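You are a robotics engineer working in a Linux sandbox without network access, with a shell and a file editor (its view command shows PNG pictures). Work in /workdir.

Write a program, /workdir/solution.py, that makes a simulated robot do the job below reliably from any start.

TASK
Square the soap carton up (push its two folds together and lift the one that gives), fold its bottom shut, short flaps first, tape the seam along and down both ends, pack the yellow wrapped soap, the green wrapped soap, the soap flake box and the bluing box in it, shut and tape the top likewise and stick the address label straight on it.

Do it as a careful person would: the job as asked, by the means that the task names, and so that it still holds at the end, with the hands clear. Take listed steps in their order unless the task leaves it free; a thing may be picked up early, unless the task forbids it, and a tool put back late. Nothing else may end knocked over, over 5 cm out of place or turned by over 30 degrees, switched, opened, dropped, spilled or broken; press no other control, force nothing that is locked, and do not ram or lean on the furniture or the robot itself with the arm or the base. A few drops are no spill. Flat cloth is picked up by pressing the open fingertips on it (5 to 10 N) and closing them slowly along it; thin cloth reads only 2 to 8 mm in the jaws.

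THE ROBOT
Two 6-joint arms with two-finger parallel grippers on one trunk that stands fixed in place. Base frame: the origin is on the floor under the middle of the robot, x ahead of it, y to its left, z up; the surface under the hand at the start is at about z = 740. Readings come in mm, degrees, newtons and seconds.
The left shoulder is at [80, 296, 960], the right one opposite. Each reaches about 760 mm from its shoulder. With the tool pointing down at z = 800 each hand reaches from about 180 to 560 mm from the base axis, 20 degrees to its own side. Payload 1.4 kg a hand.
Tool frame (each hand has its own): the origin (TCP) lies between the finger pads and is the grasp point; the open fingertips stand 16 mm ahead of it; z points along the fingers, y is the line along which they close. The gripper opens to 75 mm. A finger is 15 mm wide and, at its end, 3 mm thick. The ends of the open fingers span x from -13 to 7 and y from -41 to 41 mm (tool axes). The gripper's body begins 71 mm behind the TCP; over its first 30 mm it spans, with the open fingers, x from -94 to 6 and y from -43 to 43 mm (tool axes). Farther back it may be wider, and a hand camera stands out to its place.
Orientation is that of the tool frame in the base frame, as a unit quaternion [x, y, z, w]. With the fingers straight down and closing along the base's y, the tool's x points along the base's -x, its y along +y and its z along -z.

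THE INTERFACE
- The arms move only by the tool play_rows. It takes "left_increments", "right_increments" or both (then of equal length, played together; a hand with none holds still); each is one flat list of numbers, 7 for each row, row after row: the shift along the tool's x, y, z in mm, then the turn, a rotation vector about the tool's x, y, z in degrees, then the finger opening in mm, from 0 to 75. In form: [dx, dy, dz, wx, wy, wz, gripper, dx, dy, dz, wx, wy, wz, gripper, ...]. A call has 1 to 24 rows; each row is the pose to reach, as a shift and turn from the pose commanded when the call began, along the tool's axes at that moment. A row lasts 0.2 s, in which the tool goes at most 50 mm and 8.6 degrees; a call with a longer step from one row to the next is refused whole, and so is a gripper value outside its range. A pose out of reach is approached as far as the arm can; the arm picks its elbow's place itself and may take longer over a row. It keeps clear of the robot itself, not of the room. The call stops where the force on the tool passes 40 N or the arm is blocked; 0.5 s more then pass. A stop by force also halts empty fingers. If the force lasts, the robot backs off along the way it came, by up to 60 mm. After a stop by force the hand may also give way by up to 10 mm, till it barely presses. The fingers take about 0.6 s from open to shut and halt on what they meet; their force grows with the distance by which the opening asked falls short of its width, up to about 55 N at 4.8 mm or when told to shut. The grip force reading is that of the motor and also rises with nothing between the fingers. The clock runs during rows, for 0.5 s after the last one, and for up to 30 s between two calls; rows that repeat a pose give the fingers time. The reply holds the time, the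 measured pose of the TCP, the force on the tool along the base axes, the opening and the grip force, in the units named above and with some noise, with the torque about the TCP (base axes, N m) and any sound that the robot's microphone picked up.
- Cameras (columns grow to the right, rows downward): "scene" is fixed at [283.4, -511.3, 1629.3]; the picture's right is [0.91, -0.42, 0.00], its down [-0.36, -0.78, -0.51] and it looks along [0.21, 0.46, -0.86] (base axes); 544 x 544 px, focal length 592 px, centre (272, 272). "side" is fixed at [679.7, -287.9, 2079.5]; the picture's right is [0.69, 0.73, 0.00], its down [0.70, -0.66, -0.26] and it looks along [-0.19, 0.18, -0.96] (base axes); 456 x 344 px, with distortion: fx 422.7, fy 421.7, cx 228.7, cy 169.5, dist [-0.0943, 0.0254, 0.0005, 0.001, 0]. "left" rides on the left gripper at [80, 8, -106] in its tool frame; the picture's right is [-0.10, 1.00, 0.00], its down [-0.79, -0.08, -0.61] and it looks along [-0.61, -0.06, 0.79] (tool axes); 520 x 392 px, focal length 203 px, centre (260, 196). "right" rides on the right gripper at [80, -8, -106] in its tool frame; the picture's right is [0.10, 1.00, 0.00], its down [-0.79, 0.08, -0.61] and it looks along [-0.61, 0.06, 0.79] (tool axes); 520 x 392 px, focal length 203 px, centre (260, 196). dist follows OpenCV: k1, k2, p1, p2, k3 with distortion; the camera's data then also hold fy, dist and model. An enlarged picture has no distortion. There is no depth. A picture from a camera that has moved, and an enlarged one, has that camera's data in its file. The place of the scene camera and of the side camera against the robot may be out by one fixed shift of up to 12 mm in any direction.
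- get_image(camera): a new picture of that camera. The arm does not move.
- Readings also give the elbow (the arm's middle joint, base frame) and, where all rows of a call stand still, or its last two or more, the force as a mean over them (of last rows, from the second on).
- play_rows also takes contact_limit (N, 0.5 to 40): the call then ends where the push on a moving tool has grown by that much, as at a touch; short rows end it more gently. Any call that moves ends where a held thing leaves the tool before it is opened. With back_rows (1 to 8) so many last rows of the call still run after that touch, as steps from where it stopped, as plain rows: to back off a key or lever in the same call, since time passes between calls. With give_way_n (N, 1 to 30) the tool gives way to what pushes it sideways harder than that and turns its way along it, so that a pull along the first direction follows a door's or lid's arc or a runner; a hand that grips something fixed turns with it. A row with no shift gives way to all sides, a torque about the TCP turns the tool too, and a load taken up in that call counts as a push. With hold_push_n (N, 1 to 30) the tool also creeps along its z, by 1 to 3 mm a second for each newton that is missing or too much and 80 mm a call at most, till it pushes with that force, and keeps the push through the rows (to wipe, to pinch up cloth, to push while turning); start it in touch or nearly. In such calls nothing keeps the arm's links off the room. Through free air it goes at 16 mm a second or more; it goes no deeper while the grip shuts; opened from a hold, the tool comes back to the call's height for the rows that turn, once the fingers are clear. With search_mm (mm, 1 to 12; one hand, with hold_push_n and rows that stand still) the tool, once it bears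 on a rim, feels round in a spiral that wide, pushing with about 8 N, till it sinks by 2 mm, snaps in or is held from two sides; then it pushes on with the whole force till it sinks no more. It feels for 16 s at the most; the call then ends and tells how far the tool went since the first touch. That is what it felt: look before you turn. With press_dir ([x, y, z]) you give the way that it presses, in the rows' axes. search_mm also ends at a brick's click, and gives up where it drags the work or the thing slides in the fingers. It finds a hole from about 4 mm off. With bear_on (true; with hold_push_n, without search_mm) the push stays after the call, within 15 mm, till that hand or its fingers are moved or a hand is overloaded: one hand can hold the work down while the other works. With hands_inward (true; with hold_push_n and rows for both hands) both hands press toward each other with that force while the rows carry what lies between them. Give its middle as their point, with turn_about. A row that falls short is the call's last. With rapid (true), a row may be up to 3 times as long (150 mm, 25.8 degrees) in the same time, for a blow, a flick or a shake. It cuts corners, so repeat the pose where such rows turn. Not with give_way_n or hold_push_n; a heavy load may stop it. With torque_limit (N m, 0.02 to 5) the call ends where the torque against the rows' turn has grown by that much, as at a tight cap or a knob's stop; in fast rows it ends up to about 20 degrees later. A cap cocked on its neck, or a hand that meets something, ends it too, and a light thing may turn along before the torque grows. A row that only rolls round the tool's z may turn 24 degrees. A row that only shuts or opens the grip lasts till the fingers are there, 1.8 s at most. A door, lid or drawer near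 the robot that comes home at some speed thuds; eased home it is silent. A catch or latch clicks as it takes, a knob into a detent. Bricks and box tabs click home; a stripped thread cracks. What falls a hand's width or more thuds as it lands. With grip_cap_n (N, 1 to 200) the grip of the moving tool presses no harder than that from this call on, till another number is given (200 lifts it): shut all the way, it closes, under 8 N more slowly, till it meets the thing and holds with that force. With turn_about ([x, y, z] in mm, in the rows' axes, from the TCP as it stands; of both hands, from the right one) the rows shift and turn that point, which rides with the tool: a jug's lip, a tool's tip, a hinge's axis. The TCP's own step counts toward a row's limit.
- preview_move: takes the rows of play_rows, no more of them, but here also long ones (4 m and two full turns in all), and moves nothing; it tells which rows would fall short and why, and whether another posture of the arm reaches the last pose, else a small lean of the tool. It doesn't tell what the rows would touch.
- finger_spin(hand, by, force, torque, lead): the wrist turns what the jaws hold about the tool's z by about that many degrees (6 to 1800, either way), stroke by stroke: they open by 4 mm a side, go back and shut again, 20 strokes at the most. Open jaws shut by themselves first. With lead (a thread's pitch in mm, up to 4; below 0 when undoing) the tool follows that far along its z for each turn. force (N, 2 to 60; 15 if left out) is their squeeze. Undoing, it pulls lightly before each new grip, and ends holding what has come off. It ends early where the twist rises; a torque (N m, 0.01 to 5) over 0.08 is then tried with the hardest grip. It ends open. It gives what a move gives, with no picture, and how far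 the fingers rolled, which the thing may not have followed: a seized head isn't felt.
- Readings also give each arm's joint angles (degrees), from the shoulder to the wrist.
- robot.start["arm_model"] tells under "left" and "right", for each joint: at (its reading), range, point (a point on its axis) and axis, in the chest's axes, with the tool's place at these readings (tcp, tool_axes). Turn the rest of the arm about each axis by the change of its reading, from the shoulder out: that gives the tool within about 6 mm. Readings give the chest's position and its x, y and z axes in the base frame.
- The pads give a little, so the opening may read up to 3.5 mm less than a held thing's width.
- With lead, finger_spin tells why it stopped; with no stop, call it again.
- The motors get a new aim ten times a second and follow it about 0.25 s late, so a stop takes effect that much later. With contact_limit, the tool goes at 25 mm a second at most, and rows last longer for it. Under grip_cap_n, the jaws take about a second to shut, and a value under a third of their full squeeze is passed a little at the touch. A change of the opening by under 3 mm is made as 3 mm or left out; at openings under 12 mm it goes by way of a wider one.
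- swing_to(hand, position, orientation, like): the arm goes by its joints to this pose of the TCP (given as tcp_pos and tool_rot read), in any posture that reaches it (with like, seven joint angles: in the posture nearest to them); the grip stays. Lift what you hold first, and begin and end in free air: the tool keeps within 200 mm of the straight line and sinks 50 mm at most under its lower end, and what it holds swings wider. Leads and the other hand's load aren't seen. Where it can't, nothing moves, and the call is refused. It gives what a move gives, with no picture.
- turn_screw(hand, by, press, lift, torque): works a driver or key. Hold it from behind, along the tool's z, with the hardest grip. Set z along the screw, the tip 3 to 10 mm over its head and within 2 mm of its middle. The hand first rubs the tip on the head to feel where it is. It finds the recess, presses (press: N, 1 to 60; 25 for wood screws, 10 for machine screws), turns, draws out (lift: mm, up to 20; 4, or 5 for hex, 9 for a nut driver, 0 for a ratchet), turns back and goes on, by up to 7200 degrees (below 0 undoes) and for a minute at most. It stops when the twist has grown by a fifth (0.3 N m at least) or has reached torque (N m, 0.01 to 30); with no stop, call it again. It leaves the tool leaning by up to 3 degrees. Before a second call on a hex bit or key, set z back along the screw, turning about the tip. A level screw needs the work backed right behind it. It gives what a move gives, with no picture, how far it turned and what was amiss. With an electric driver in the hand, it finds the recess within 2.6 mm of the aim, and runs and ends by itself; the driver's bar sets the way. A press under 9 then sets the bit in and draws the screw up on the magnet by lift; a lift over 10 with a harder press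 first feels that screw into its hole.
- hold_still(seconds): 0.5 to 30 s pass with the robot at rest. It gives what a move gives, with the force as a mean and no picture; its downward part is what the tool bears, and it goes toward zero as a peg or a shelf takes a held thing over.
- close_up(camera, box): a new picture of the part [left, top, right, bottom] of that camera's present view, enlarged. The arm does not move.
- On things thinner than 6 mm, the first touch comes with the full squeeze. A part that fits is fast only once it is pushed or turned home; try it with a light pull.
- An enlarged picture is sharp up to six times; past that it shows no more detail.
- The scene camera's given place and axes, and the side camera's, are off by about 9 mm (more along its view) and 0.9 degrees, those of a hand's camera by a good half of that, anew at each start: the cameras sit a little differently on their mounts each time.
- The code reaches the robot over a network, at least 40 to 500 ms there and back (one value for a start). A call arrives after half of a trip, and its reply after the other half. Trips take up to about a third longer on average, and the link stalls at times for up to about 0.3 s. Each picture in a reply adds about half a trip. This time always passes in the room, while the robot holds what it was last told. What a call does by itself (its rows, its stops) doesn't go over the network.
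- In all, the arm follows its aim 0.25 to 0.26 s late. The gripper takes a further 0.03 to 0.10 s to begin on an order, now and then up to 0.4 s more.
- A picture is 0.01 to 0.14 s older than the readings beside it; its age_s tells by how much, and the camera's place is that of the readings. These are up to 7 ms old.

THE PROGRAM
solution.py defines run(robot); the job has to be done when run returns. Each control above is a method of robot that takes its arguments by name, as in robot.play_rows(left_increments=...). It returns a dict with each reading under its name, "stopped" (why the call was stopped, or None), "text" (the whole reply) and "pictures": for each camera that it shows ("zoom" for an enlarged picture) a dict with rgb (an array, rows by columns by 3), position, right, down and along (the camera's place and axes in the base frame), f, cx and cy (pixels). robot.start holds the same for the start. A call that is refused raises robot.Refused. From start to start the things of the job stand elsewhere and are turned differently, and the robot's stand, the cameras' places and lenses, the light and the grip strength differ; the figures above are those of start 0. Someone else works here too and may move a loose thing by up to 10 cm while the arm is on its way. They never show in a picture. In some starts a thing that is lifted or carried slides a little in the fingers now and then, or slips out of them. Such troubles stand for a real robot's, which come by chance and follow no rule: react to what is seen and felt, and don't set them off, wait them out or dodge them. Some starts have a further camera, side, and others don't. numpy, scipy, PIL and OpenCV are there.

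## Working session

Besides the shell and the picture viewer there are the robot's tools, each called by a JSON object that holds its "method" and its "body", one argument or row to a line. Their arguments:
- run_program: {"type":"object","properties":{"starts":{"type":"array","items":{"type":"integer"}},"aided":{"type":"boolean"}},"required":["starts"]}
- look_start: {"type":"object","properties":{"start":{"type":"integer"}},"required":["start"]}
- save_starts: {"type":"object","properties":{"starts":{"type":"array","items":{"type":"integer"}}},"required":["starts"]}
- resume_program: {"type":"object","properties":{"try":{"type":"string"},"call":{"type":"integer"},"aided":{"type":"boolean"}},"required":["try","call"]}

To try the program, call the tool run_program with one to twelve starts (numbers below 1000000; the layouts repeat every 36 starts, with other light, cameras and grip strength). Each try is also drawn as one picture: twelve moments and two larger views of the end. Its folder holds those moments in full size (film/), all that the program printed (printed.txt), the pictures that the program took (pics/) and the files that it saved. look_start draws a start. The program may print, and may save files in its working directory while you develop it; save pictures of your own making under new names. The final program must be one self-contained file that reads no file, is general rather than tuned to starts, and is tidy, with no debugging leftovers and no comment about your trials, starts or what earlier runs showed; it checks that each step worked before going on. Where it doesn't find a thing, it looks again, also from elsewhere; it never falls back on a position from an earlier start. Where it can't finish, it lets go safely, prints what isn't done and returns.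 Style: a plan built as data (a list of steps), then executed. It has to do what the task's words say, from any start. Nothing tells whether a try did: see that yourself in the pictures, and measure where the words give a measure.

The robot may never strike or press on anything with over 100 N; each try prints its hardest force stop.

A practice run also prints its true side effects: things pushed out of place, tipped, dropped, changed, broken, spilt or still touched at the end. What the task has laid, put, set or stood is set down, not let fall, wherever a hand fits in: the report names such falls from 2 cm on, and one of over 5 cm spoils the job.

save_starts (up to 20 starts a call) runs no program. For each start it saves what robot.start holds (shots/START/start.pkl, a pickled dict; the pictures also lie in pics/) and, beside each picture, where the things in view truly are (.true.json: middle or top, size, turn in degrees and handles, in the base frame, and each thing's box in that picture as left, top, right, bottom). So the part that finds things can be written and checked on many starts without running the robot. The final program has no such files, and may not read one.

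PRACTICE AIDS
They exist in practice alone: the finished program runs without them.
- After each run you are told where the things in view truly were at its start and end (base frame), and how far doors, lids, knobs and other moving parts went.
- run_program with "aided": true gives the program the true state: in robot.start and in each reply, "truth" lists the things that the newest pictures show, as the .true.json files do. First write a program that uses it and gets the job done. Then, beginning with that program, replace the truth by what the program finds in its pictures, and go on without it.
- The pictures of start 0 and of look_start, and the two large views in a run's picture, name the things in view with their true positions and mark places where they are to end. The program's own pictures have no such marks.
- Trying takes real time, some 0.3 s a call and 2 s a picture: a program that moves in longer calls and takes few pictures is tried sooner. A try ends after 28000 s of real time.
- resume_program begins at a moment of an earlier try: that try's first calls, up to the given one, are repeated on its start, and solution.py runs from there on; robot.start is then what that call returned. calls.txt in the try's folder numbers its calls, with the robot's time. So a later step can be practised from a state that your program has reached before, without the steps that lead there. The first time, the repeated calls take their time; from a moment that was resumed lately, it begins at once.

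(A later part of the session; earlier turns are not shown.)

```bash
cd /workdir; ls; wc -l src/*; cat dev/ed.py; cat src/n_flaps.py
```

```text
__pycache__
dev
last
mk
mkfinal
pics
runs
shots
solution.py
src
src_old
start0
   181 src/a_base.py
    68 src/b_shape.py
   238 src/c_calib.py
   173 src/d_rig.py
   194 src/e_plan.py
    53 src/f_carton.py
    20 src/g_gun.py
   166 src/h_see.py
   215 src/i_things.py
   209 src/j_job.py
   306 src/k_goods.py
   218 src/l_square.py
   143 src/m_turn.py
   205 src/n_flaps.py
   259 src/o_tape.py
   110 src/p_label.py
    96 src/y_run.py
  2854 total
def sub(p, a, b, n=1):
    s=open(p).read(); assert s.count(a)>=1, (p,a); open(p,'w').write(s.replace(a,b) if n==0 else s.replace(a,b,n))
def between(p, a, b, new):
    s=open(p).read(); i=s.index(a); j=s.index(b,i+1) if b else len(s); open(p,'w').write(s[:i]+new+s[j:])
A,B,C,D,E,F,G,H,I,J,K,L,M,N,O,P,Y=['/workdir/src/%s.py'%n for n in 'a_base b_shape c_calib d_rig e_plan f_carton g_gun h_see i_things j_job k_goods l_square m_turn n_flaps o_tape p_label y_run'.split()]

# ---------------------------------------------------------------- folding the flaps

KEPT_AT = 27


def creasing_plan(job, hand):
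    """An open hand's pose, by flap angle, as one finger folds its short flap in and the other stays outside."""
    side = -SIDE[hand]

    def pose(x, angle, gap=0.0):
        toward, left, spin = blend(x[:9], angle, (0, 70, 131))
        box, radius = job.carton.squared(), np.interp(angle, (0, 90), (66, 58))
        return on_flap(box, hand, angle, radius, x[9], leaning(box, toward, side * left, spin), gap, 75, -side)

    def stances(x):
        box = job.carton.squared()
        return [Stance({hand: pose(x, angle, gap)}, carton_blocks(box, {"far": 0, "near": 0, hand: angle}, solid=False), {hand: 75})
                for angle, gap in ((0, 20), (0, 0), (35, 0), (70, 0), (100, 0), (131, 0))]

    x = tune(stances, (0, 25, 0, 0, 15, 0, 0, 0, 0, -35), (15, 15, 20, 12, 12, 12, 8, 3, 3, 10), job.obstacles("carton"))[0]
    log('  crease', hand, x, round(DEV.strain, 1))  # DEV
    return functools.partial(pose, x)


def keeping_plan(job):
    """The closed right hand's pose, by flap angle and distance from the hinge, on its short flap."""
    def pose(x, angle, gap=0.0, radius=60):
        box = job.carton.pose
        return on_flap(box, "right", angle, radius, x[6], leaning(box, *blend(x[:6], angle, (0, 95))), gap)

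    def stances(x):
        return [Stance({"right": pose(x, *place)}, carton_blocks(job.carton.pose, {"far": far, "near": near, "right": place[0]}))
                for *place, far, near in ((0, 20, 0, 0), (0, 0, 0, 0), (95, 0, KEPT_AT, 43, 30), (95, 0, KEPT_AT, 72, 0))]

    x = tune(stances, (-10, -12, -90, 0, -22, -90, -14), (12, 4, 10, 10, 4, 10, 8), job.obstacles("carton"))[0]
    log('  keep', x, round(DEV.strain, 1))  # DEV
    return functools.partial(pose, x)


def keep_down(job, pose):
    """The right fingertip folds its short flap flat, and slides back along it to make way for the long flaps.
    Tells whether it has come to rest on the flap."""
    rig, box = job.rig, job.carton.pose

    def push(angle, radius):
        firmly = np.interp(angle, (50, 95), (2, 1))
        return pushing("right", pose(angle, 0, radius), firmly * flap_push(box, "right", angle, radius))

    rig.go("right", *[push(angle, 60) for angle in np.linspace(0, 48, 6)], step=15)
    rig.go("right", *[push(angle, 60) for angle in np.linspace(58, 98, 5)], step=15, rest=10)
    rig.go("right", *[push(95, radius) for radius in (45, 36, KEPT_AT)], step=8, rest=1)
    for _ in range(3):
        _, along, height = box.inv()(rig.pose("right")(TIP) - pose(95, 0, KEPT_AT)(TIP) + box.p)
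        log('   kept at', round(along, 1), round(height, 1))  # DEV
        if along < 4:
            break
        rig.go("right", rig.aim["right"].shifted(-0.8 * along * box.R[:, 1]), step=6, rest=1)
    dev_note(job, 'kept')  # DEV
    job.keeping = [pose(95, 0, KEPT_AT), pose(0, 25)]
    return -14 < height < 8


def fold_short_flaps(job):
    """Each flap is pinched against its wall, so that it stays down; over the goods, the right one is held down instead."""
    rig, creasing = job.rig, ["left"] if job.packed else list(HANDS)

    def plan():
        poses = {h: creasing_plan(job, h) if h in creasing else keeping_plan(job) for h in HANDS}
        return {h: poses[h](0, 20) for h in HANDS}, poses

    poses = approach(job, plan, {h: 75 * (h in creasing) for h in HANDS})
    box = job.carton.squared()

    def push(hand, angle):
        return pushing(hand, poses[hand](angle), flap_push(box, hand, angle, 60), vec(0, SIDE[hand] * 39, 14))

    rig.follow({h: [poses[h](0)] for h in HANDS}, step=20)
    first = [h for h in creasing if job.carton.upper[h] > 45] or creasing
    for hands in filter(None, (first, [h for h in creasing if h not in first])):
        rig.follow({h: [push(h, angle) for angle in np.linspace(0, 131, 14)] for h in hands}, step=20, rest=1)
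        dev_note(job, '131')  # DEV
        rig.work_fingers({h: poses[h](131) for h in hands}, 0, rest=6)
    doubtful = [h for h in creasing if not 5.5 < rig.opening(h) < 10.5]
    if not job.packed:
        rig.wait(3)
    elif not keep_down(job, poses["right"]):
        doubtful.append("right")
    dev_note(job, 'pinched')  # DEV
    rig.work_fingers({h: poses[h](131) for h in creasing}, 75, rest=2)
    rig.follow({h: [poses[h](angle) for angle in (115, 100, 85, 70)] + [poses[h](70).backed(70)] for h in creasing}, step=25)
    job.carton = Carton(box, 90, {**job.carton.upper, "right": 95.0, **dict.fromkeys(creasing, 104.0)}, job.carton.lower)
    stand_back(job, creasing)
    see_carton(job, *doubtful, reach=24, swing=8)
    if min(job.carton.upper[h] for h in HANDS) < 80:
        raise Trouble("a short flap has sprung back")


def flap_grip(box, flap, angle, x, off=0.0):
    """The left hand on the left end of a long flap, or this far off over its corner."""
    tilt, radius, along = x[0], 62 + limited(x[1], 10) + off * sin(38), 96 + limited(x[2], 13) + off * cos(38)
    frame, side = flap_frame(box, flap, angle), box.R[:, 1]
    return Pose(frame((0, 0, radius)) + along * side, tool_axes(-side * cos(tilt) - frame.R[:, 2] * sin(tilt), -frame.R[:, 2]))


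def winding(box, flap, angle, x, twist=3.0):
    """The pose to command so that the gripped flap comes to this angle."""
    pose = pushing("left", flap_grip(box, flap, angle, x), -3.5 * UP)
    return Pose(pose.p, turn(-twist * flap_frame(box, flap, 0).R[:, 1]) @ pose.R)


def fold_long_flap(job, flap):
    """The left hand rolls it most of the way down and lets it spring back to about half."""
    rig = job.rig

    def plan():
        box, start = job.carton.pose, job.carton.upper[flap]
        others = carton_blocks(box, {f: angle for f, angle in job.carton.upper.items() if f != flap})

        def stances(x):
            for angle, off, opening in ((start, 55, 30), (start, 0, 30), (35, 0, 4), (54, 0, 4), (64, 0, 4), (x[3], 0, 4), (45, 65, 25)):
                yield Stance({"left": flap_grip(box, flap, angle, x, off)}, others, {"left": opening})
            yield Stance({"left": winding(box, flap, x[3], x)})

        x = tune(stances, (20, 0, 0, 74), (15, 3, 2, 1.6), job.obstacles("carton"))[0]
        log('  grip', flap, x, round(DEV.strain, 1))  # DEV
        return {"left": flap_grip(box, flap, start, x, 55)}, x

    if job.packed and not job.keeping and max(job.carton.upper[f] for f in LONG_FLAPS) < 25:
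        fold_short_flaps(job)
    x = approach(job, plan, {"left": 32}, flap)
    box, start = job.carton.pose, job.carton.upper[flap]
    close_in(rig, "left", flap_grip(box, flap, start, x, 55), flap_grip(box, flap, start, x))
    rig.set_grip("left", 0)
    if not 1 < rig.opening("left") < 6:
        raise Trouble(f"the fingers missed the {flap} flap")

    wound = functools.partial(winding, box, flap, x=x)
    rig.go("left", wound(start, twist=0), *[wound(angle) for angle in np.linspace(start + 7, max(start + 7, 32), 5)], step=15, rest=1)
    dev_note(job, '35')  # DEV
    if job.keeping and flap == "near":
        rig.go("right", *job.keeping, step=15)
        job.keeping = None
        dev_note(job, 'unkept')  # DEV
    rig.go("left", *[wound(angle) for angle in np.linspace(40, x[3], 5)], step=15, rest=2, may_stop=True)
    rig.wait(3)
    dev_note(job, '72')  # DEV
    rig.go("left", flap_grip(box, flap, 60, x), flap_grip(box, flap, 45, x), step=15, spin=8)
    rig.set_grip("left", 25, rest=2)
    rig.go("left", flap_grip(box, flap, 45, x, 70), step=20)
    job.carton.upper[flap] = 42.0
    dev_note(job, 'released')  # DEV
    see_carton(job, flap)
    if job.carton.upper[flap] < 30:
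        raise Trouble(f"the {flap} flap has sprung back")


def straddle(box, x, height, aside=0.0):
    """The open left hand across the seam, a fingertip over each long flap."""
    axes = leaning(box, 0, x[1], -90)
    return Pose(box((aside, x[0], LONG_HINGE + BOARD / 2 + height)) - axes @ vec(-5, 0, 15), axes)


def press_flaps_shut(job):
    """Presses both long flaps flat with the left hand and keeps them so; gives that hand's pose."""
    rig, ajar = job.rig, [flap for flap in LONG_FLAPS if job.carton.upper[flap] < 80]

    def plan():
        box = job.carton.pose

        def stances(x):
            return [Stance({"left": straddle(box, x, 85)}, openings={"left": 75}),
                    Stance({"left": straddle(box, x, 0)}, carton_blocks(box, SHUT), {"left": 55})]

        x = tune(stances, (80, 38), (5, 10), job.obstacles("carton"))[0]
        return {"left": straddle(box, x, 90)}, functools.partial(straddle, box, x)

    across = approach(job, plan, {"left": 75}, *ajar)
    if not in_place(job, 55, 13):
        raise Trouble("the carton has been moved")
    far, near = (FLAP * sin(min(job.carton.upper[flap], 55)) for flap in LONG_FLAPS)
    aside = (near - far) / 2 - np.clip((near - far) / 2, -2.5, 2.5)
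    rig.go("left", across(86, aside), step=15, rest=1)
    rig.settle("left", across(86, aside), tries=1)
    lag = (rig.aim["left"].p - rig.pose("left").p) * (1, 1, 0)
    rig.go("left", across(55, aside).shifted(lag), pushing("left", across(30, aside), -4 * UP), step=15, rest=1)
    rig.go("left", pushing("left", across(0), -12 * UP), grip=55, step=10, rest=3)
    dev_note(job, 'pressed')  # DEV
    if rig.pose("left").p[2] > across(12).p[2]:
        raise Trouble("the long flaps do not go down")
    unpressed, job.pressing = job.carton, True
    job.carton = Carton(unpressed.pose, 90, SHUT, unpressed.lower)
    see_carton(job, *LONG_FLAPS)
    escaped = {flap: job.carton.upper[flap] for flap in LONG_FLAPS if job.carton.upper[flap] < 80}
    if escaped:
        job.carton.upper = {**unpressed.upper, **dict.fromkeys(ajar, 50.0), **escaped}
        raise Trouble("a long flap has escaped the fingers")
    return across(0)


def end_pressing(job):
    """Without the left hand on them, the long flaps may spring back to half open."""
    if job.pressing:
        job.mishaps = [Carton(job.carton.pose, 90, {**job.carton.upper, **dict.fromkeys(LONG_FLAPS, 52.0)}, job.carton.lower)]
    job.pressing = False
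```

```bash
cd /workdir; cat src/o_tape.py src/m_turn.py
```

```text
# ---------------------------------------------------------------- taping

FOR_TAPING = gun_grasp(178, 10, True)
STEEP, LOW = 86, 42


def gun_strain(job, gun, grasp):
    lifted = gun.shifted(55 * UP)
    return worst([Stance({"right": p}, openings={"right": 52}) for p in (gun @ grasp, (gun @ grasp).backed(70), lifted @ grasp)],
                 job.obstacles("gun"))


def bearing(job, gun, force=(0, 0, 0)):
    """The pose to command so that the held gun stands at a pose, its roller pushing with a force."""
    grasp = job.holding["right"][1]
    pose = pushing("right", gun @ grasp, GUN_WEIGHT * UP, grasp.inv()(GUN_MIDDLE))
    return pushing("right", pose, force, grasp.inv().p)


def rolled(gun, roll):
    """The gun turned about its handle, and how high it then has to be lifted to rest on its edge."""
    return gun @ Pose((0, HANDLE_Y, 0), rx(roll)) @ Pose((0, -HANDLE_Y, 0)), 82 * abs(sin(roll)) * UP


def find_gun_again(job):
    """Whether the gun is still about where it was."""
    expected = job.gun
    pose = see_close(job, gun_model(), expected @ Pose(ROLL), 380, "right")
    job.gun = pose @ Pose(-ROLL) if pose else search(job, find_gun, "tape gun")
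    return pose and np.dot(job.gun.gap(expected), (1, 2)) < 25


def take_gun(job, grasp, roll=0.0):
    rig = job.rig
    job.travel({"right": (rolled(job.gun, roll)[0] @ grasp).backed(70)}, {"right": 52}, rest=2)
    if not find_gun_again(job):
        raise Trouble("the tape gun has been moved")
    gun, lift = rolled(job.gun, roll)
    close_in(rig, "right", (gun @ grasp).backed(42), gun @ grasp)
    along, _, height = gun.inv()(rig.pose("right").p)
    rig.set_grip("right", 30, rest=1, grip_cap_n=200)
    rig.work_fingers({"right": rig.aim["right"].shifted(lift / 2)}, 0, rest=4)
    if not 17 < rig.opening("right") < 29:
        raise Trouble("the fingers missed the tape gun's handle")
    job.take_up("right", "gun", Pose((along, HANDLE_Y, height), grasp.R), GUN_BALLS)


def release_gun(job, gun, roll=0.0):
    rig, pose = job.rig, rolled(gun, roll)[0] @ job.holding["right"][1]
    rig.go("right", pose.shifted(rolled(gun, roll)[1] / 2 - UP), step=10, rest=1)
    rig.set_grip("right", 52)
    job.let_be("right", gun)
    rig.go("right", pose.backed(75), step=25)


def lay_gun(job, gun):
    job.travel({"right": bearing(job, gun.shifted(50 * UP))})
    job.rig.go("right", bearing(job, gun.shifted(8 * UP)), step=12)
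    release_gun(job, gun)


def shift_gun(job, goal, slack=0.0):
    """Slides the gun to the goal, give or take the slack; where it lies far out, the hand leans and tips it."""
    middle = Pose(GUN_MIDDLE)

    def eased(x):
        dx, dy, yaw = slack * np.tanh(x[4:])
        return goal @ middle @ Pose((dx, dy, 0), rz(0.75 * yaw)) @ middle.inv()

    def stances(x):
        return [Stance({"right": (rolled(gun, roll)[0] @ gun_grasp(*x[:2], False)).backed(back)}, openings={"right": 52})
                for gun, roll in ((job.gun, x[2]), (eased(x), x[3])) for back in (0, 70)]

    x = tune(stances, (232, 10, 0, 0, 0, 0, 0), (5, 12, 4, 2, 0.5, 0.5, 0.5), job.obstacles("gun"))[0]
    log('  shift gun', x, round(DEV.strain, 1), np.array(job.gun.gap(goal)))  # DEV
    take_gun(job, gun_grasp(*x[:2], False), x[2])
    first, last = (Pose.shifted(*rolled(gun, roll)) @ middle for gun, roll in ((job.gun, x[2]), (eased(x), x[3])))
    way = [first.towards(last, k) @ middle.inv() @ job.holding["right"][1] for k in np.linspace(0, 1, 6)]
    job.rig.go("right", *[pose.shifted(3 * UP) for pose in way], step=15, spin=6, rest=1)
    job.rig.settle("right", way[-1].shifted(UP), within=3, tries=2)
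    release_gun(job, eased(x), x[3])


def handy_gun_pose(job, near):
    """The nearest pose in which the gun lies free and can be held as taping needs."""
    middle, others, best = Pose(GUN_MIDDLE), job.obstacles("gun") + working_zone(job.work), (np.inf, None)
    changes = itertools.product(range(-140, 41, 20), range(-60, 161, 20), range(-12, 67, 6))
    for cost, x, y, yaw in sorted((math.hypot(x, y) / 25 + abs(yaw) / 12, x, y, yaw) for x, y, yaw in changes):
        if cost > best[0]:
            break
        gun = (near @ middle @ Pose(R=rz(yaw))).shifted((x, y, 0)) @ middle.inv()
        if job.rig.room("right", gun @ FOR_TAPING) < 0 or not job.table.holds(gun([ROLL, (-225, HANDLE_Y, 0)]), 10).all():
            continue
        crowded = max(0, 15 - clearances(placed(gun, GUN_BALLS), others).min())
        best = min(best, (cost + gun_strain(job, gun, FOR_TAPING) + crowded, gun), key=lambda option: option[0])
    if not best[1]:
        raise Trouble("no place to take the tape gun from")
    return best[1]


def ready_gun(job):
    for _ in range(3):
        if gun_strain(job, job.gun, FOR_TAPING) < 10:
            return
        shift_gun(job, handy_gun_pose(job, job.gun))
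        find_gun_again(job)
    raise Trouble("the tape gun does not come to lie within reach")


def return_gun(job):
    for attempt in range(3):
        far, turned = (job.gun @ Pose(GUN_MIDDLE)).gap(job.gun_home @ Pose(GUN_MIDDLE))
        log('  gun from home', round(far), round(turned))  # DEV
        if far < (38 if attempt else 25) and turned < (23 if attempt else 15):
            return
        shift_gun(job, job.gun_home, 22 / (1 + attempt / 2))
        find_gun_again(job)
    raise Trouble("the tape gun is not back in its place")


def far_hold(box, x, gap=0.0):
    """The closed left hand on the far flap, out of the gun's way."""
    return touching(leaning(box, *x[1:]), box((66, limited(x[0], 105), LONG_HINGE + BOARD / 2)), UP, gap)


def far_hold_plan(job):
    box = job.carton.pose
    guns = [gun_at(box, *place) for place in ((40, 12, 85), (123, 12, 46), (153, 2, 42), (136, -56, 42), (165, -30, 46))]

    def stances(x):
        return [Stance({"left": far_hold(box, x), "right": gun @ FOR_TAPING}, carton_blocks(box, SHUT), {"right": 22},
                       placed(gun, GUN_BALLS), apart=31) for gun in guns]

    x = tune(stances, (60, 40, 42, -60), (40, 25, 25, 40), job.obstacles("carton", "gun"), [(60, 25, 55, -95), (110, 45, 45, -70)])[0]
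    log('  far hold', x, round(DEV.strain, 1))  # DEV
    return functools.partial(far_hold, box, x)


def roll_in_hand(job):
    """Where the hand's camera sees the roll: along the handle and along the fingers, the ways in which the gun can slide."""
    view, model = job.rig.look("right"), gun_model()
    view.pose = (job.rig.pose("right") @ job.holding["right"][1].inv() @ Pose(ROLL, rx(90))).inv() @ view.pose
    view.free = np.ones_like(view.free)
    return Sight([view], np.zeros(3), 160).fit(model, Pose(R=rx(-90)), 32, 6).p[:2]


def aim_gun(job):
    """Takes the gun to the carton's right end, and takes it anew if it slides in the fingers on the way."""
    for attempt in range(3):
        take_gun(job, FOR_TAPING)
        seated = roll_in_hand(job)
        job.rig.go("right", bearing(job, job.gun.shifted(60 * UP)), step=20)
        job.travel({"right": bearing(job, gun_at(job.carton.pose, -165, -48, STEEP))}, rest=1)
        dev_gun(job, 'ready')  # DEV
        slid = roll_in_hand(job) - seated
        log('  grasp', seated, slid)  # DEV
        if np.linalg.norm(slid * (1, 0.5)) < 4 + 3 * attempt:
            return
        lay_gun(job, job.gun)
    raise Trouble("the tape gun keeps sliding in the fingers")


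def run_tape(job, across, hold):
    """Rolls the tape up the right end, along the seam and down the left end, and cuts it.
    The left hand keeps the flaps down: across the seam at first, then on the far flap."""
    rig, box, top = job.rig, job.carton.pose, -3.0

    def gun(along, height, rise, push=0.0, press=0.0):
        return bearing(job, gun_at(box, along, top + height, rise), box.R @ vec(0, push, -press))

    def roller():
        return (box.inv() @ rig.pose("right") @ job.holding["right"][1].inv()).p - (0, 0, LONG_HINGE + BOARD / 2)

    def holding(pose, push, press):
        return pushing("left", pose, box.R @ vec(0, push, -press))

    rig.go("right", gun(-160, -54, STEEP), gun(-140, -54, STEEP), step=15)
    rig.both([{"right": gun(-135, -54, STEEP, 6), "left": holding(across, -2.5, 12)}], step=10, rest=1)
    right_end = roller()[1]
    dev_gun(job, 'wall')  # DEV
    rig.go("right", gun(right_end, -18, STEEP, 6), step=10)
    rig.heard.clear()
    rig.go("right", gun(right_end, 18, STEEP, 4.5), step=5)
    dev_gun(job, 'over')  # DEV
    rig.both([{"right": gun(right_end + 23, 24, STEEP), "left": holding(across, 0, 12)}], step=10)
    rig.go("right", gun(right_end + 25, 12, STEEP, 0.5, 5), step=8)
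    dev_gun(job, 'down')  # DEV
    rig.go("right", gun(-25, 12, 90, 0.5, 5), step=14)
    top += roller()[2] - ROLLER
    dev_gun(job, 'mid')  # DEV
    rig.go("left", across.shifted(25 * UP), step=25)
    job.travel({"left": hold(25)}, {"left": 0})
    rig.go("left", hold(), holding(hold(), 0, 9), step=12, rest=1)
    rig.go("right", gun(40, 12, 85, 0.5, 6), gun(70, 12, 70, 0.5, 8), gun(98, 12, 55, 0.5, 8), gun(112, 12, 48, 0.5, 6), step=10)
    dev_gun(job, 'end')  # DEV
    left_end = right_end + 2 * (HALF_LENGTH + BOARD / 2 + ROLLER) - 1
    for landing in (-8, -14):
        rig.go("right", gun(left_end + 4, 12, LOW, 0.5, 4), gun(left_end + 15, 8, LOW, 0, 2), step=6)
        dev_gun(job, 'drop')  # DEV
        rig.go("right", gun(left_end + 14, landing - 2, LOW), gun(left_end + 4, landing, LOW), step=8)
        dev_gun(job, 'off')  # DEV
        rig.both([{"right": gun(left_end, landing, LOW, -5.5), "left": holding(hold(), 2, 9)}], step=8, rest=1)
        dev_gun(job, 'wall2')  # DEV
        rig.go("right", gun(left_end, -40, LOW, -5.5), step=10)
        dev_gun(job, 'half')  # DEV
        if roller()[2] < -24:
            break
    whole = "rip" in rig.heard and "snap" not in rig.heard
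    rig.go("right", gun(left_end, -60, LOW, -5.5), step=10, rest=1)
    dev_gun(job, 'bottom')  # DEV
    rig.both([{"right": gun(left_end + 8, -58, LOW), "left": holding(hold(), 0, 9)}], step=15)
    dev_gun(job, 'c0')  # DEV
    rig.go("right", gun(left_end + 25, -50, 55), step=15)
    dev_gun(job, 'c1')  # DEV
    rig.go("left", hold(20), hold(20).shifted(box.R @ vec(0, 30, 20)), step=25)
    dev_gun(job, 'c2')  # DEV
    rig.go("right", gun(left_end + 45, 20, 55), gun(165, 65, 80), gun(60, 70, 90), step=25, may_stop=True)
    dev_gun(job, 'cut')  # DEV
    return whole


def tape_shows(job):
    """Whether tape is seen all along the seam and well down both ends, more orange or shinier than the card beside it."""
    top, wall = LONG_HINGE + BOARD / 2, HALF_LENGTH + BOARD / 2
    spots = [(y, top) for y in np.linspace(-105, 105, 8)] + [(side * wall, top - depth) for side in (-1, 1) for depth in (14, 32)]
    points = job.carton.pose([[(x, y, z) for x in (-45, -9, 0, 9, 45)] for y, z in spots])
    normals = np.array([UP if z == top else np.sign(y) * job.carton.pose.R[:, 1] for y, z in spots])
    views, contrasts = job.rig.look_at(job.carton.pose.p, 380), []
    for view in views:
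        logs = np.log(view.sample(cv2.blur(view.rgb, (3, 3)), points) + 8.0)
        excess = np.median(logs[:, 1:4], axis=1) - logs[:, [0, 4]].mean(1)
        contrast = np.maximum(excess[:, 0] - excess[:, 2], excess[:, 0])
        behind = hidden(view.pose.p, points.reshape(-1, 3), job.carton.blocks()).reshape(points.shape[:2])
        rays = view.pose.p - points[:, 2]
        facing = (normals * rays).sum(1) > 0.17 * np.linalg.norm(rays, axis=1)
        contrasts.append(np.where((view.sees(points) & ~behind).all(1) & facing, contrast, -np.inf))
    log('  tape', *['%s %s' % (v.camera[0], np.round(100 * np.maximum(c, -0.99)).astype(int)) for v, c in zip(views, contrasts)])  # DEV
    keep(job, 'tape', views, job.carton.model(), job.carton.pose, 380)  # DEV
    best = np.max(contrasts, axis=0)
    return ((best > 0.12) | np.isinf(best)).all()


def tape(job):
    bring_to_work(job, 42, 9)
    for flap in LONG_FLAPS:
        if job.carton.upper[flap] < 30:
            fold_long_flap(job, flap)
    ready_gun(job)
    across, hold = press_flaps_shut(job), far_hold_plan(job)
    aim_gun(job)
    unbroken = run_tape(job, across, hold)
    end_pressing(job)
    lay_gun(job, job.gun)
    stand_back(job)
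    see_carton(job, reach=32, swing=10)
    if not (tape_shows(job) and unbroken):
        see_carton(job, *LONG_FLAPS)
        raise Trouble("the tape does not run the whole way")

# ---------------------------------------------------------------- turning the carton between two fingertips

def pinch_pose(axis, hand, x, gap=0.0):
    """Closed fingertips on a short wall, where the y of axis meets it."""
    slant, swing, roll = x
    normal, along = -SIDE[hand] * axis.R[:, 1], axis.R @ vec(sin(swing), 0, -cos(swing))
    axes = tool_axes(along * sin(slant) - normal * cos(slant), np.cross(axis.R[:, 1], along)) @ rz(-SIDE[hand] * roll)
    return touching(axes, axis.p + normal * (HALF_LENGTH + BOARD / 2), normal, gap)


def pinching(axis, hand, x, squeeze):
    return pushing(hand, pinch_pose(axis, hand, x), squeeze * SIDE[hand] * axis.R[:, 1] + 0.6 * UP)


def pinch_evenly(rig, box, axis, leans, squeeze):
    """Pinches with the two fingertips right across from each other, or else the open carton would be sheared.
    Gives the shift of each hand's command that this took."""
    shifts = dict.fromkeys(HANDS, np.zeros(3))

    def poses(gap):
        return {h: pinch_pose(axis, h, leans[h], gap).shifted(shifts[h]) for h in HANDS}

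    def misses():
        return {h: (rig.pose(h)(TIP) - pinch_pose(axis, h, leans[h])(TIP)) @ axis.R * (1, 0, 1) @ axis.R.T for h in HANDS}

    rig.both([poses(5)], step=12, rest=2)
    for attempt in range(4):
        shifts = {h: shifts[h] - (0.8 if attempt else 1) * miss for h, miss in misses().items()}
        rig.both([poses(8), poses(-3)] + [{h: pinching(axis, h, leans[h], squeeze).shifted(shifts[h]) for h in HANDS}], step=8, rest=1)
        log('  misses', *[miss @ axis.R for miss in misses().values()])  # DEV
        uneven = np.subtract(*misses().values()) @ box.R * (1, 0, 0.4)
        if np.linalg.norm(uneven) < (0.42 + 0.2 * attempt) * squeeze:
            return shifts
    raise Trouble("the fingertips do not meet the carton evenly")


def carry(job, stages_of, result):
    """Pinches the carton and takes the pinch through stages (lists of axes), pausing after each for it to swing;
    then checks that it stands as the result should."""
    rig, squeeze = job.rig, 6.4 if result.lower == SHUT else 4.8

    def plan():
        stages, leans = stages_of(job.carton.pose), {}
        axes = [axis for stage in stages for axis in stage]
        keys = [(axes[0], 25), (axes[-1], 25), (axes[0], 0)] + [(stage[-1], 0) for stage in stages]
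        for hand in HANDS:
            def stances(x):
                at_walls = [Stance({hand: pinch_pose(axis, hand, x, gap)}, [Block(axis, (330, 247, 330))]) for axis, gap in keys]
                return at_walls + [Stance({hand: pinching(axis, hand, x, 0.8 * squeeze)}, commanded=True) for axis, _ in keys[2:]]

            leans[hand] = tune(stances, (52, 40, -18), (8, 25, 4), job.obstacles("carton"))[0]
            log('  pinch', hand, leans[hand], round(DEV.strain, 1))  # DEV
        return {h: pinch_pose(axes[0], h, leans[h], 25) for h in HANDS}, leans

    def apart(axis, gap, back=0.0):
        return {h: pinch_pose(axis, h, leans[h], gap).backed(back) for h in HANDS}

    leans = approach(job, plan, dict.fromkeys(HANDS, 0))
    stages = stages_of(job.carton.pose)
    job.mishaps = [job.carton]
    shifts = pinch_evenly(rig, job.carton.pose, stages[0][0], leans, squeeze)
    dev_note(job, 'pinched')  # DEV
    job.mishaps += [Carton(lying(job.work, wall), wall, result.upper, result.lower) for wall in (88, 65)]
    job.carton = result
    for stage in stages:
        pinches = [{h: pinching(axis, h, leans[h], squeeze).shifted(shifts[h] / 2) for h in HANDS} for axis in stage]
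        rig.both(pinches, step=9, spin=3, rest=3)
        dev_note(job, 'carry')  # DEV
    rig.both([apart(stages[-1][-1], 25)], step=12, rest=1)
    rig.both([apart(stages[-1][-1], 25, 60)], step=30)
    stand_back(job)
    see_carton(job, reach=48, swing=14)
    if job.carton.lies() or job.carton.lower != result.lower:
        raise Trouble("the carton has slipped from the fingers")


def level_frame(box):
    """The frame on the table under the carton's middle, with its y along the carton's."""
    return Pose((*box.p[:2], TABLE), rz(heading(box.R[:, 1]) - 90))


def ahead(frame, *places):
    return [frame @ Pose((x, 0, z)) for x, z in places]


def at_work(job, lower):
    """The carton as it is to stand in the work place, on open or on shut flaps."""
    return Carton(standing(*job.work.p[:2], heading(job.work.R[:, 0]), lower == SHUT), lower=lower)


def stand_up(job):
    """Lifted near its nearer end, the lying carton swings to hang by that end, and is set down so."""
    result = at_work(job, job.carton.lower)

    def stages(box):
        swing = ahead(level_frame(box), (-36, box.p[2] - TABLE - 5), (-24, 142), (4, 184), (34, 210))
        height = result.pose.p[2] - TABLE + 36
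        over, *down = ahead(job.work, (12, 210), (12, height + 9), (-5, height - 3))
        return [swing, [swing[-1].towards(over, k) for k in np.linspace(0, 1, 6)], down]

    carry(job, stages, result)


def turn_bottom_up(job):
    if job.carton.lies():
        if abs(job.carton.wall - 90) > 9:
            square_up(job)
        stand_up(job)
    bring_to_work(job, 42, 16)


def turn_upright(job):
    """Lifted low and off its middle, the carton swings most of the way over, and is laid on its bottom."""
    def stages(box):
        start = ahead(level_frame(box), (-19, box.p[2] - TABLE - 35), (-19, box.p[2] - TABLE - 15))
        return [start + ahead(job.work, (-5, 145), (0, 180)), ahead(job.work, (-45, 178), (-55, 160)),
                ahead(job.work, (-50, 137), (-15, 132), (12, 114), (32, 87), (19, 87))]

    if job.carton.lies():
        stand_up(job)
    elif job.carton.lower == OPEN:
        carry(job, stages, at_work(job, SHUT))
    bring_to_work(job)


def in_place(job, near, straight):
    far, turned = level_frame(job.carton.pose).gap(job.work)
    return far < near and turned < straight


def bring_to_work(job, near=26, straight=5.5):
    """Lifts the standing carton to the work place if it is off by more than so many mm or degrees."""
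    def stages(box):
        height = box.p[2] - TABLE + 28
        start, goal = level_frame(box) @ Pose((0, 0, height)), job.work @ Pose((0, 0, height))
        return [[start] + [start.towards(goal, k).shifted(12 * UP) for k in np.linspace(0, 1, 5)] + [goal]]

    for attempt in range(3):
        if in_place(job, near + 8 * attempt, straight + attempt):
            return
        carry(job, stages, Carton(at_work(job, job.carton.lower).pose, job.carton.wall, job.carton.upper, job.carton.lower))
    raise Trouble("the carton does not come to stand in its place")
```

```bash
cd /workdir; cat src/j_job.py src/y_run.py
```

```text
# ---------------------------------------------------------------- what is known, and looking again

SURVEY = {"left": [(12, 5, 104, 66, 90, 10), (12, 8, 100, 62, 112, -55), (40, -2, 108, 62, 116, -80),
                   (20, 22, 80, 48, 80, -75), (8, 8, 116, 42, 56, 40), (20, 18, 86, 76, 72, 85)],
          "right": [(6, 5, 104, 66, 90, 5), (-12, 8, 100, 62, 112, -62), (14, -2, 108, 62, 118, -100),
                    (20, 22, 80, 48, 80, -75), (8, 8, 116, 42, 56, 40), (20, 18, 86, 76, 72, 85)]}
REST = {"left": forward("left", (-5, 2, 98, 72, 90, 0)), "right": forward("right", (-18, 2, 98, 72, 90, 0))}
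GUN_BLOCKS = [span(Pose(), (-297, -160), (18, 42), (-29, 18)), span(Pose(), (-165, -52), (-5, 112), (-29, 29)),
              span(Pose(), (-60, 12), (-12, 35), (-29, 27))]
LOOKOUT = {"left": (345, 65, 1085, 100), "right": (255, -355, 952, 0)}
THING_MATCH, CARTON_MATCH, CLEAR_MATCH = 0.4, 0.16, 0.215


class Job:
    """The robot, and all that is known of the table and the things on it."""

    def __init__(self, robot):
        self.rig = Rig(robot)
        self.table = self.carton = self.gun = self.gun_home = self.feeder = None
        self.goods, self.packed, self.clutter, self.mishaps = {}, {}, [], []
        self.square_at = self.route = self.work = self.zone = self.keeping = None
        self.holding, self.pressing, self.lost = {}, False, {}

    def things(self):
        """Blocks for each of the loose things on the table."""
        things = {name: [block] for name, block in self.goods.items()}
        if self.gun:
            things["gun"] = [block.moved(self.gun) for block in GUN_BLOCKS]
        if self.feeder:
            things["feeder"] = [FEEDER.moved(self.feeder), Block(self.feeder, LABEL)]
        if self.carton:
            things["carton"] = self.carton.blocks()
        carried = [name for name, _ in self.holding.values()]
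        return {name: blocks for name, blocks in things.items() if name not in carried}

    def other_goods(self, name):
        return [good for other, good in {**self.goods, **self.packed}.items() if other != name and other not in self.lost]

    def take_up(self, hand, name, grasp, balls):
        self.holding[hand], self.rig.held[hand] = (name, grasp), placed(grasp.inv(), balls)

    def let_be(self, hand, place):
        name, self.rig.held[hand] = self.holding.pop(hand)[0], NOTHING
        if name in GOODS:
            self.goods[name] = place
        if name == "gun":
            self.gun = place

    def obstacles(self, *without):
        return self.clutter + [b for name, blocks in self.things().items() if name not in without for b in blocks]

    def travel(self, goals, grips=None, **options):
        """Takes hands to their goals; an idle hand that would be in the way goes to rest."""
        for hand, goal in list(goals.items()):
            idle = OTHER[hand] not in goals and not (self.keeping or self.pressing)
            wanted = np.vstack([hand_balls(hand, p, 75, inverse(hand, p)) for p in (goal, goal.backed(-80))])
            if idle and balls_apart(wanted, self.rig.balls(OTHER[hand])).min() < 60:
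                goals = {**goals, OTHER[hand]: REST[OTHER[hand]]}
        travel(self.rig, goals, self.obstacles(), grips, **options)


def look_round(job, postures=range(6)):
    """Views of the whole table from several postures of both arms."""
    views = []
    for k in postures:
        job.travel({h: forward(h, SURVEY[h][k]) for h in HANDS}, {h: 75 for h in HANDS if h not in job.holding}, rest=2)
        views += [job.rig.look(camera) for camera in (CAMERAS if k == 1 else HANDS)]
    return views


def sure(found, least, what):
    pose, match = found
    if match < least:
        raise Trouble(f"the {what} is not to be seen")
    return pose


def survey(job):
    """Calibrates arms and cameras by views of the table, and finds all things in them."""
    rig = job.rig
    views = look_round(job)
    calibration = calibrate(views, rig.nominal_mounts)
    log('calibrated', calibration['good'], calibration['miss'])  # DEV
    if min(calibration["good"][h] for h in HANDS) < 150:
        raise Trouble("the cameras show too little of the table")
    rig.adopt(calibration)
    Stance.offsets = rig.offsets
    dump('survey.pkl', dict(views=[plain(v) for v in views], start=list(DEV.truth.values())))  # DEV
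    middle = level_grid(np.arange(330, 640, 10.0), np.arange(-450, 250, 10.0), TABLE)
    for camera in CAMERAS:
        tints = [chroma(v.sample(v.rgb, middle))[v.sees(middle)] for v in views if v.camera == camera]
        rig.casts[camera] = np.median(np.vstack(tints), axis=0) - WOOD
    for view in views:
        view.cast = rig.casts[view.camera]
    table = job.table = Table(views)
    for name in sorted(GOODS):
        job.goods[name] = sure(find_good(views, table, name, job.other_goods(name)), THING_MATCH, name)
    job.feeder = sure(find_label(views, table), THING_MATCH, "label")
    job.gun = job.gun_home = sure(find_gun(views, table), THING_MATCH - 0.1, "tape gun")
    job.carton = Carton(sure(find_flat(views, table), CARTON_MATCH, "carton"), 2.0)
    job.clutter = table.clutter(views, [b for blocks in job.things().values() for b in blocks])
    dev_survey(job, views)  # DEV


def stand_back(job, hands=HANDS):
    """Takes hands to where they look down on the carton and leave the scene camera's view of it free."""
    def pose(x):
        return Pose(x[:3], tool_axes(vec(*job.carton.pose.p[:2], TABLE + 50) - x[:3], (-1, 0, -1)) @ rz(x[3]))

    job.travel({h: pose(tune(lambda x: [Stance({h: pose(x)}, openings={h: 75})], LOOKOUT[h], (25, 25, 20, 20), job.obstacles())[0])
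                for h in hands}, rest=2)


def see_carton(job, *flaps, reach=16, swing=5, widely=False):
    """Measures where the carton is and how the named upper flaps stand; gives how far it was off (mm).
    job.mishaps lists the other ways in which it may have come to lie."""
    before, screens = job.carton, job.obstacles("carton")[len(job.clutter):]

    def fitted(guess, far, turned):
        sight = Sight(views, guess.pose.p, 250 + far, screens)
        seen = Carton(sight.fit(guess.model(), guess.pose, far, turned), guess.wall, guess.upper, guess.lower)
        loose_walls = seen.upper == seen.lower == OPEN and (job.mishaps or seen.wall > 10)
        if loose_walls:
            seen = fit_walls(sight, seen)
        for flap in flaps:
            seen.upper[flap] = flap_angle(sight, seen, flap)
        if flaps or loose_walls:
            seen.pose = sight.fit(seen.model(), seen.pose, 6, 1)
        return seen, sight.match(seen.model(), seen.pose) * (1.5 if seen.upper == seen.lower == SHUT else 1)

    for last_look in (bool(job.keeping or job.holding or job.pressing), True):
        views = job.rig.look_at(before.pose.p, 460 + 2 * reach)
        seen, match = fitted(before, reach, swing)
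        if match < CLEAR_MATCH + 0.04 * bool(job.mishaps):
            log('   weak %.2f' % match)  # DEV
            searches = [(before, 112, 36)] + [(guess, 72, 20) for guess in job.mishaps]
            if widely and match < CARTON_MATCH:
                views = [job.rig.look(camera) for camera in CAMERAS]
                searches += [(guess, 200, 60) for guess in (before, *job.mishaps)]
            other, fit = max((fitted(*search) for search in searches), key=lambda option: option[1])
            if fit > max(match + 0.03, CLEAR_MATCH - 0.02):
                seen, match = other, fit
        dev_carton(job, views, seen, match, flaps)  # DEV
        off = np.dot(before.pose.gap(seen.pose), (1, 2.5))
        if job.mishaps:
            least = CARTON_MATCH if last_look else CLEAR_MATCH
        else:
            least = CARTON_MATCH - last_look * (0.07 if off < 8 else 0.04)
        if match > least:
            job.carton, job.mishaps = seen, []
            return off
        if last_look:
            raise Trouble("the carton is not to be seen as it should stand")
        stand_back(job)


def fit_walls(sight, carton):
    """The open carton with the angle between its walls measured."""
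    for step, count, reach, swing in ((3.0, 6, 24, 2.3), (1.5, 2, 4.5, 0.6)):
        options = [carton.sheared(wall) for wall in np.clip(carton.wall + step * np.arange(-count, count + 1), 2, 135)]
        models = [option.model() for option in options]
        for option, model in zip(options, models):
            option.pose = sight.best_near(model, option.pose, reach, swing, step)[0]
        carton = options[np.argmax([sight.match(m, o.pose, max(1.2, 0.7 * step)) for o, m in zip(options, models)])]
    return carton


def flap_angle(sight, carton, flap):
    def score(angle, blur):
        return sight.scores(carton.flap_model(flap, angle), carton.pose, np.zeros((1, 3)), blur)[0]

    angles = np.arange(-15, 58 if flap in LONG_FLAPS else 121, 3.0)
    if flap in LONG_FLAPS and carton.upper[flap] == 90:
        shut = score(90, 2.1)
        angles = [a for a in angles if score(a, 2.1) > (max(20, 8 + 1.6 * shut) if 31 < a < 46 else 25 + 3 * max(shut, 0))]
        if not angles:
            return 90.0
    rough = max(angles, key=lambda a: score(a, 2.1) * (1.5 if abs(a - carton.upper[flap]) < 13 else 1))
    return max(rough + np.arange(-2, 3.0), key=lambda a: score(a, 1.2))


def approach(job, plan, grips, *flaps):
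    """Takes hands to the start that plan() gives with its moves, again if the carton has moved meanwhile."""
    for _ in range(3):
        start, moves = plan()
        job.travel(start, grips, rest=1)
        if see_carton(job, *flaps) < 11:
            if any(job.rig.aim[h].gap(start[h])[0] > 10 for h in start):
                job.travel(start, grips, rest=1)
            return moves
    raise Trouble("the carton does not stay in place")


def see_close(job, model, guess, size, hand, least=THING_MATCH):
    """The pose of a thing that is about at guess, from a close look; None if it is not there."""
    views = job.rig.look_at(guess.p, size + 120, ("scene", hand))
    pose, match = best_fit(views, model, [guess], size, 16, 16, job.carton.blocks())
    dev_thing(job, views, model, guess, pose, match)  # DEV
    return pose if match > least else None


def search(job, find, what):
    """Looks for a thing all over the table: from where the hands are, then from elsewhere."""
    found, match = find([job.rig.look(camera) for camera in CAMERAS], job.table)
    log('   searched', what, match)  # DEV
    if match > THING_MATCH + 0.1:
        return found
    return sure(find(look_round(job, (1, 3, 5)), job.table), THING_MATCH - 0.1, what)

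# ---------------------------------------------------------------- the plan

def closing(end):
    return [(f"fold the {end}'s far long flap", fold_long_flap, "far"),
            (f"fold the {end}'s near long flap", fold_long_flap, "near"),
            (f"tape the {end}", tape)]


PLAN = [("find the things", survey),
        ("make room", make_room),
        ("draw the flat carton near", draw_near),
        ("bring the goods within reach", gather_goods),
        ("square the carton up", square_up),
        ("turn it bottom up", turn_bottom_up),
        ("fold the bottom's short flaps", fold_short_flaps),
        ("set the carton in its place", bring_to_work),
        *closing("bottom"),
        ("turn it upright", turn_upright),
        *[(f"pack the {name}", pack, name) for name in GOODS],
        ("set the packed carton in its place", bring_to_work, 40, 8),
        ("fold the top's short flaps", fold_short_flaps),
        *closing("top"),
        ("put the tape gun back", return_gun),
        ("stick the label on", stick_label),
        ("check the label", check_label)]
TRIES = 6


def set_down(job, hand):
    """Puts away the gun or the good that a hand still holds; if that has slipped out, finds it again."""
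    rig, name = job.rig, job.holding[hand][0]
    if name != "label" and rig.opening(hand) < 12:
        job.let_be(hand, job.gun if name == "gun" else job.goods.get(name))
        job.lost[name] = hand
    elif name == "gun":
        lay_gun(job, job.gun)
    elif name in GOODS:
        put(job, hand, job.goods[name], LIFT, 22)


def let_go(job):
    """After trouble: both hands let go of the carton, put away what they hold and draw back."""
    rig, way_out, job.keeping = job.rig, job.keeping, None
    end_pressing(job)
    for hand in HANDS:
        rig.go(hand, rig.pose(hand), may_stop=True)
        if hand not in job.holding and rig.opening(hand) > rig.grip[hand] + 1:
            rig.set_grip(hand, min(rig.opening(hand) + 22, 75), grip_cap_n=200)
    for hand in HANDS:
        near = job.carton and clearances(rig.balls(hand), job.obstacles()).min() < 15
        if hand == "right" and way_out:
            rig.go(hand, *way_out, step=15, may_stop=True)
        elif near and hand not in job.holding:
            rig.go(hand, rig.pose(hand).backed(60), step=20, may_stop=True)
    for hand in list(job.holding):
        set_down(job, hand)


def look_again(job):
    """After trouble: finds the carton as it now stands, and whatever has slipped from the fingers."""
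    stand_back(job)
    see_carton(job, reach=32, swing=8, widely=True)
    while job.lost:
        name, hand = job.lost.popitem()
        if name in GOODS:
            job.goods[name] = hand == "right" and search_carton(job, name) or search_good(job, name)
        elif name == "gun":
            job.gun = search(job, find_gun, "tape gun")


def attempt(what, step, *arguments):
    try:
        step(*arguments)
    except (Trouble, arguments[0].rig.robot.Refused) as trouble:
        print(f"{what}: {trouble}")
        dev_trouble(arguments[0], what, trouble)  # DEV
        return False
    return True


def run(robot):
    job = Job(robot)
    job, first = dev_start(job)  # DEV
    for number, (what, step, *arguments) in enumerate(PLAN):
        if not dev_step(job, number, first, what): continue  # DEV
        for _ in range(TRIES):
            if attempt(what, step, job, *arguments):
                break
            if attempt("let go", let_go, job) and job.carton:
                attempt("look again", look_again, job)
        else:
            print("Not done:", "; ".join(later[0] for later in PLAN[number:]))
            return
        dev_done(job, number, what)  # DEV
    print("The carton is packed, taped and labelled.")
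```

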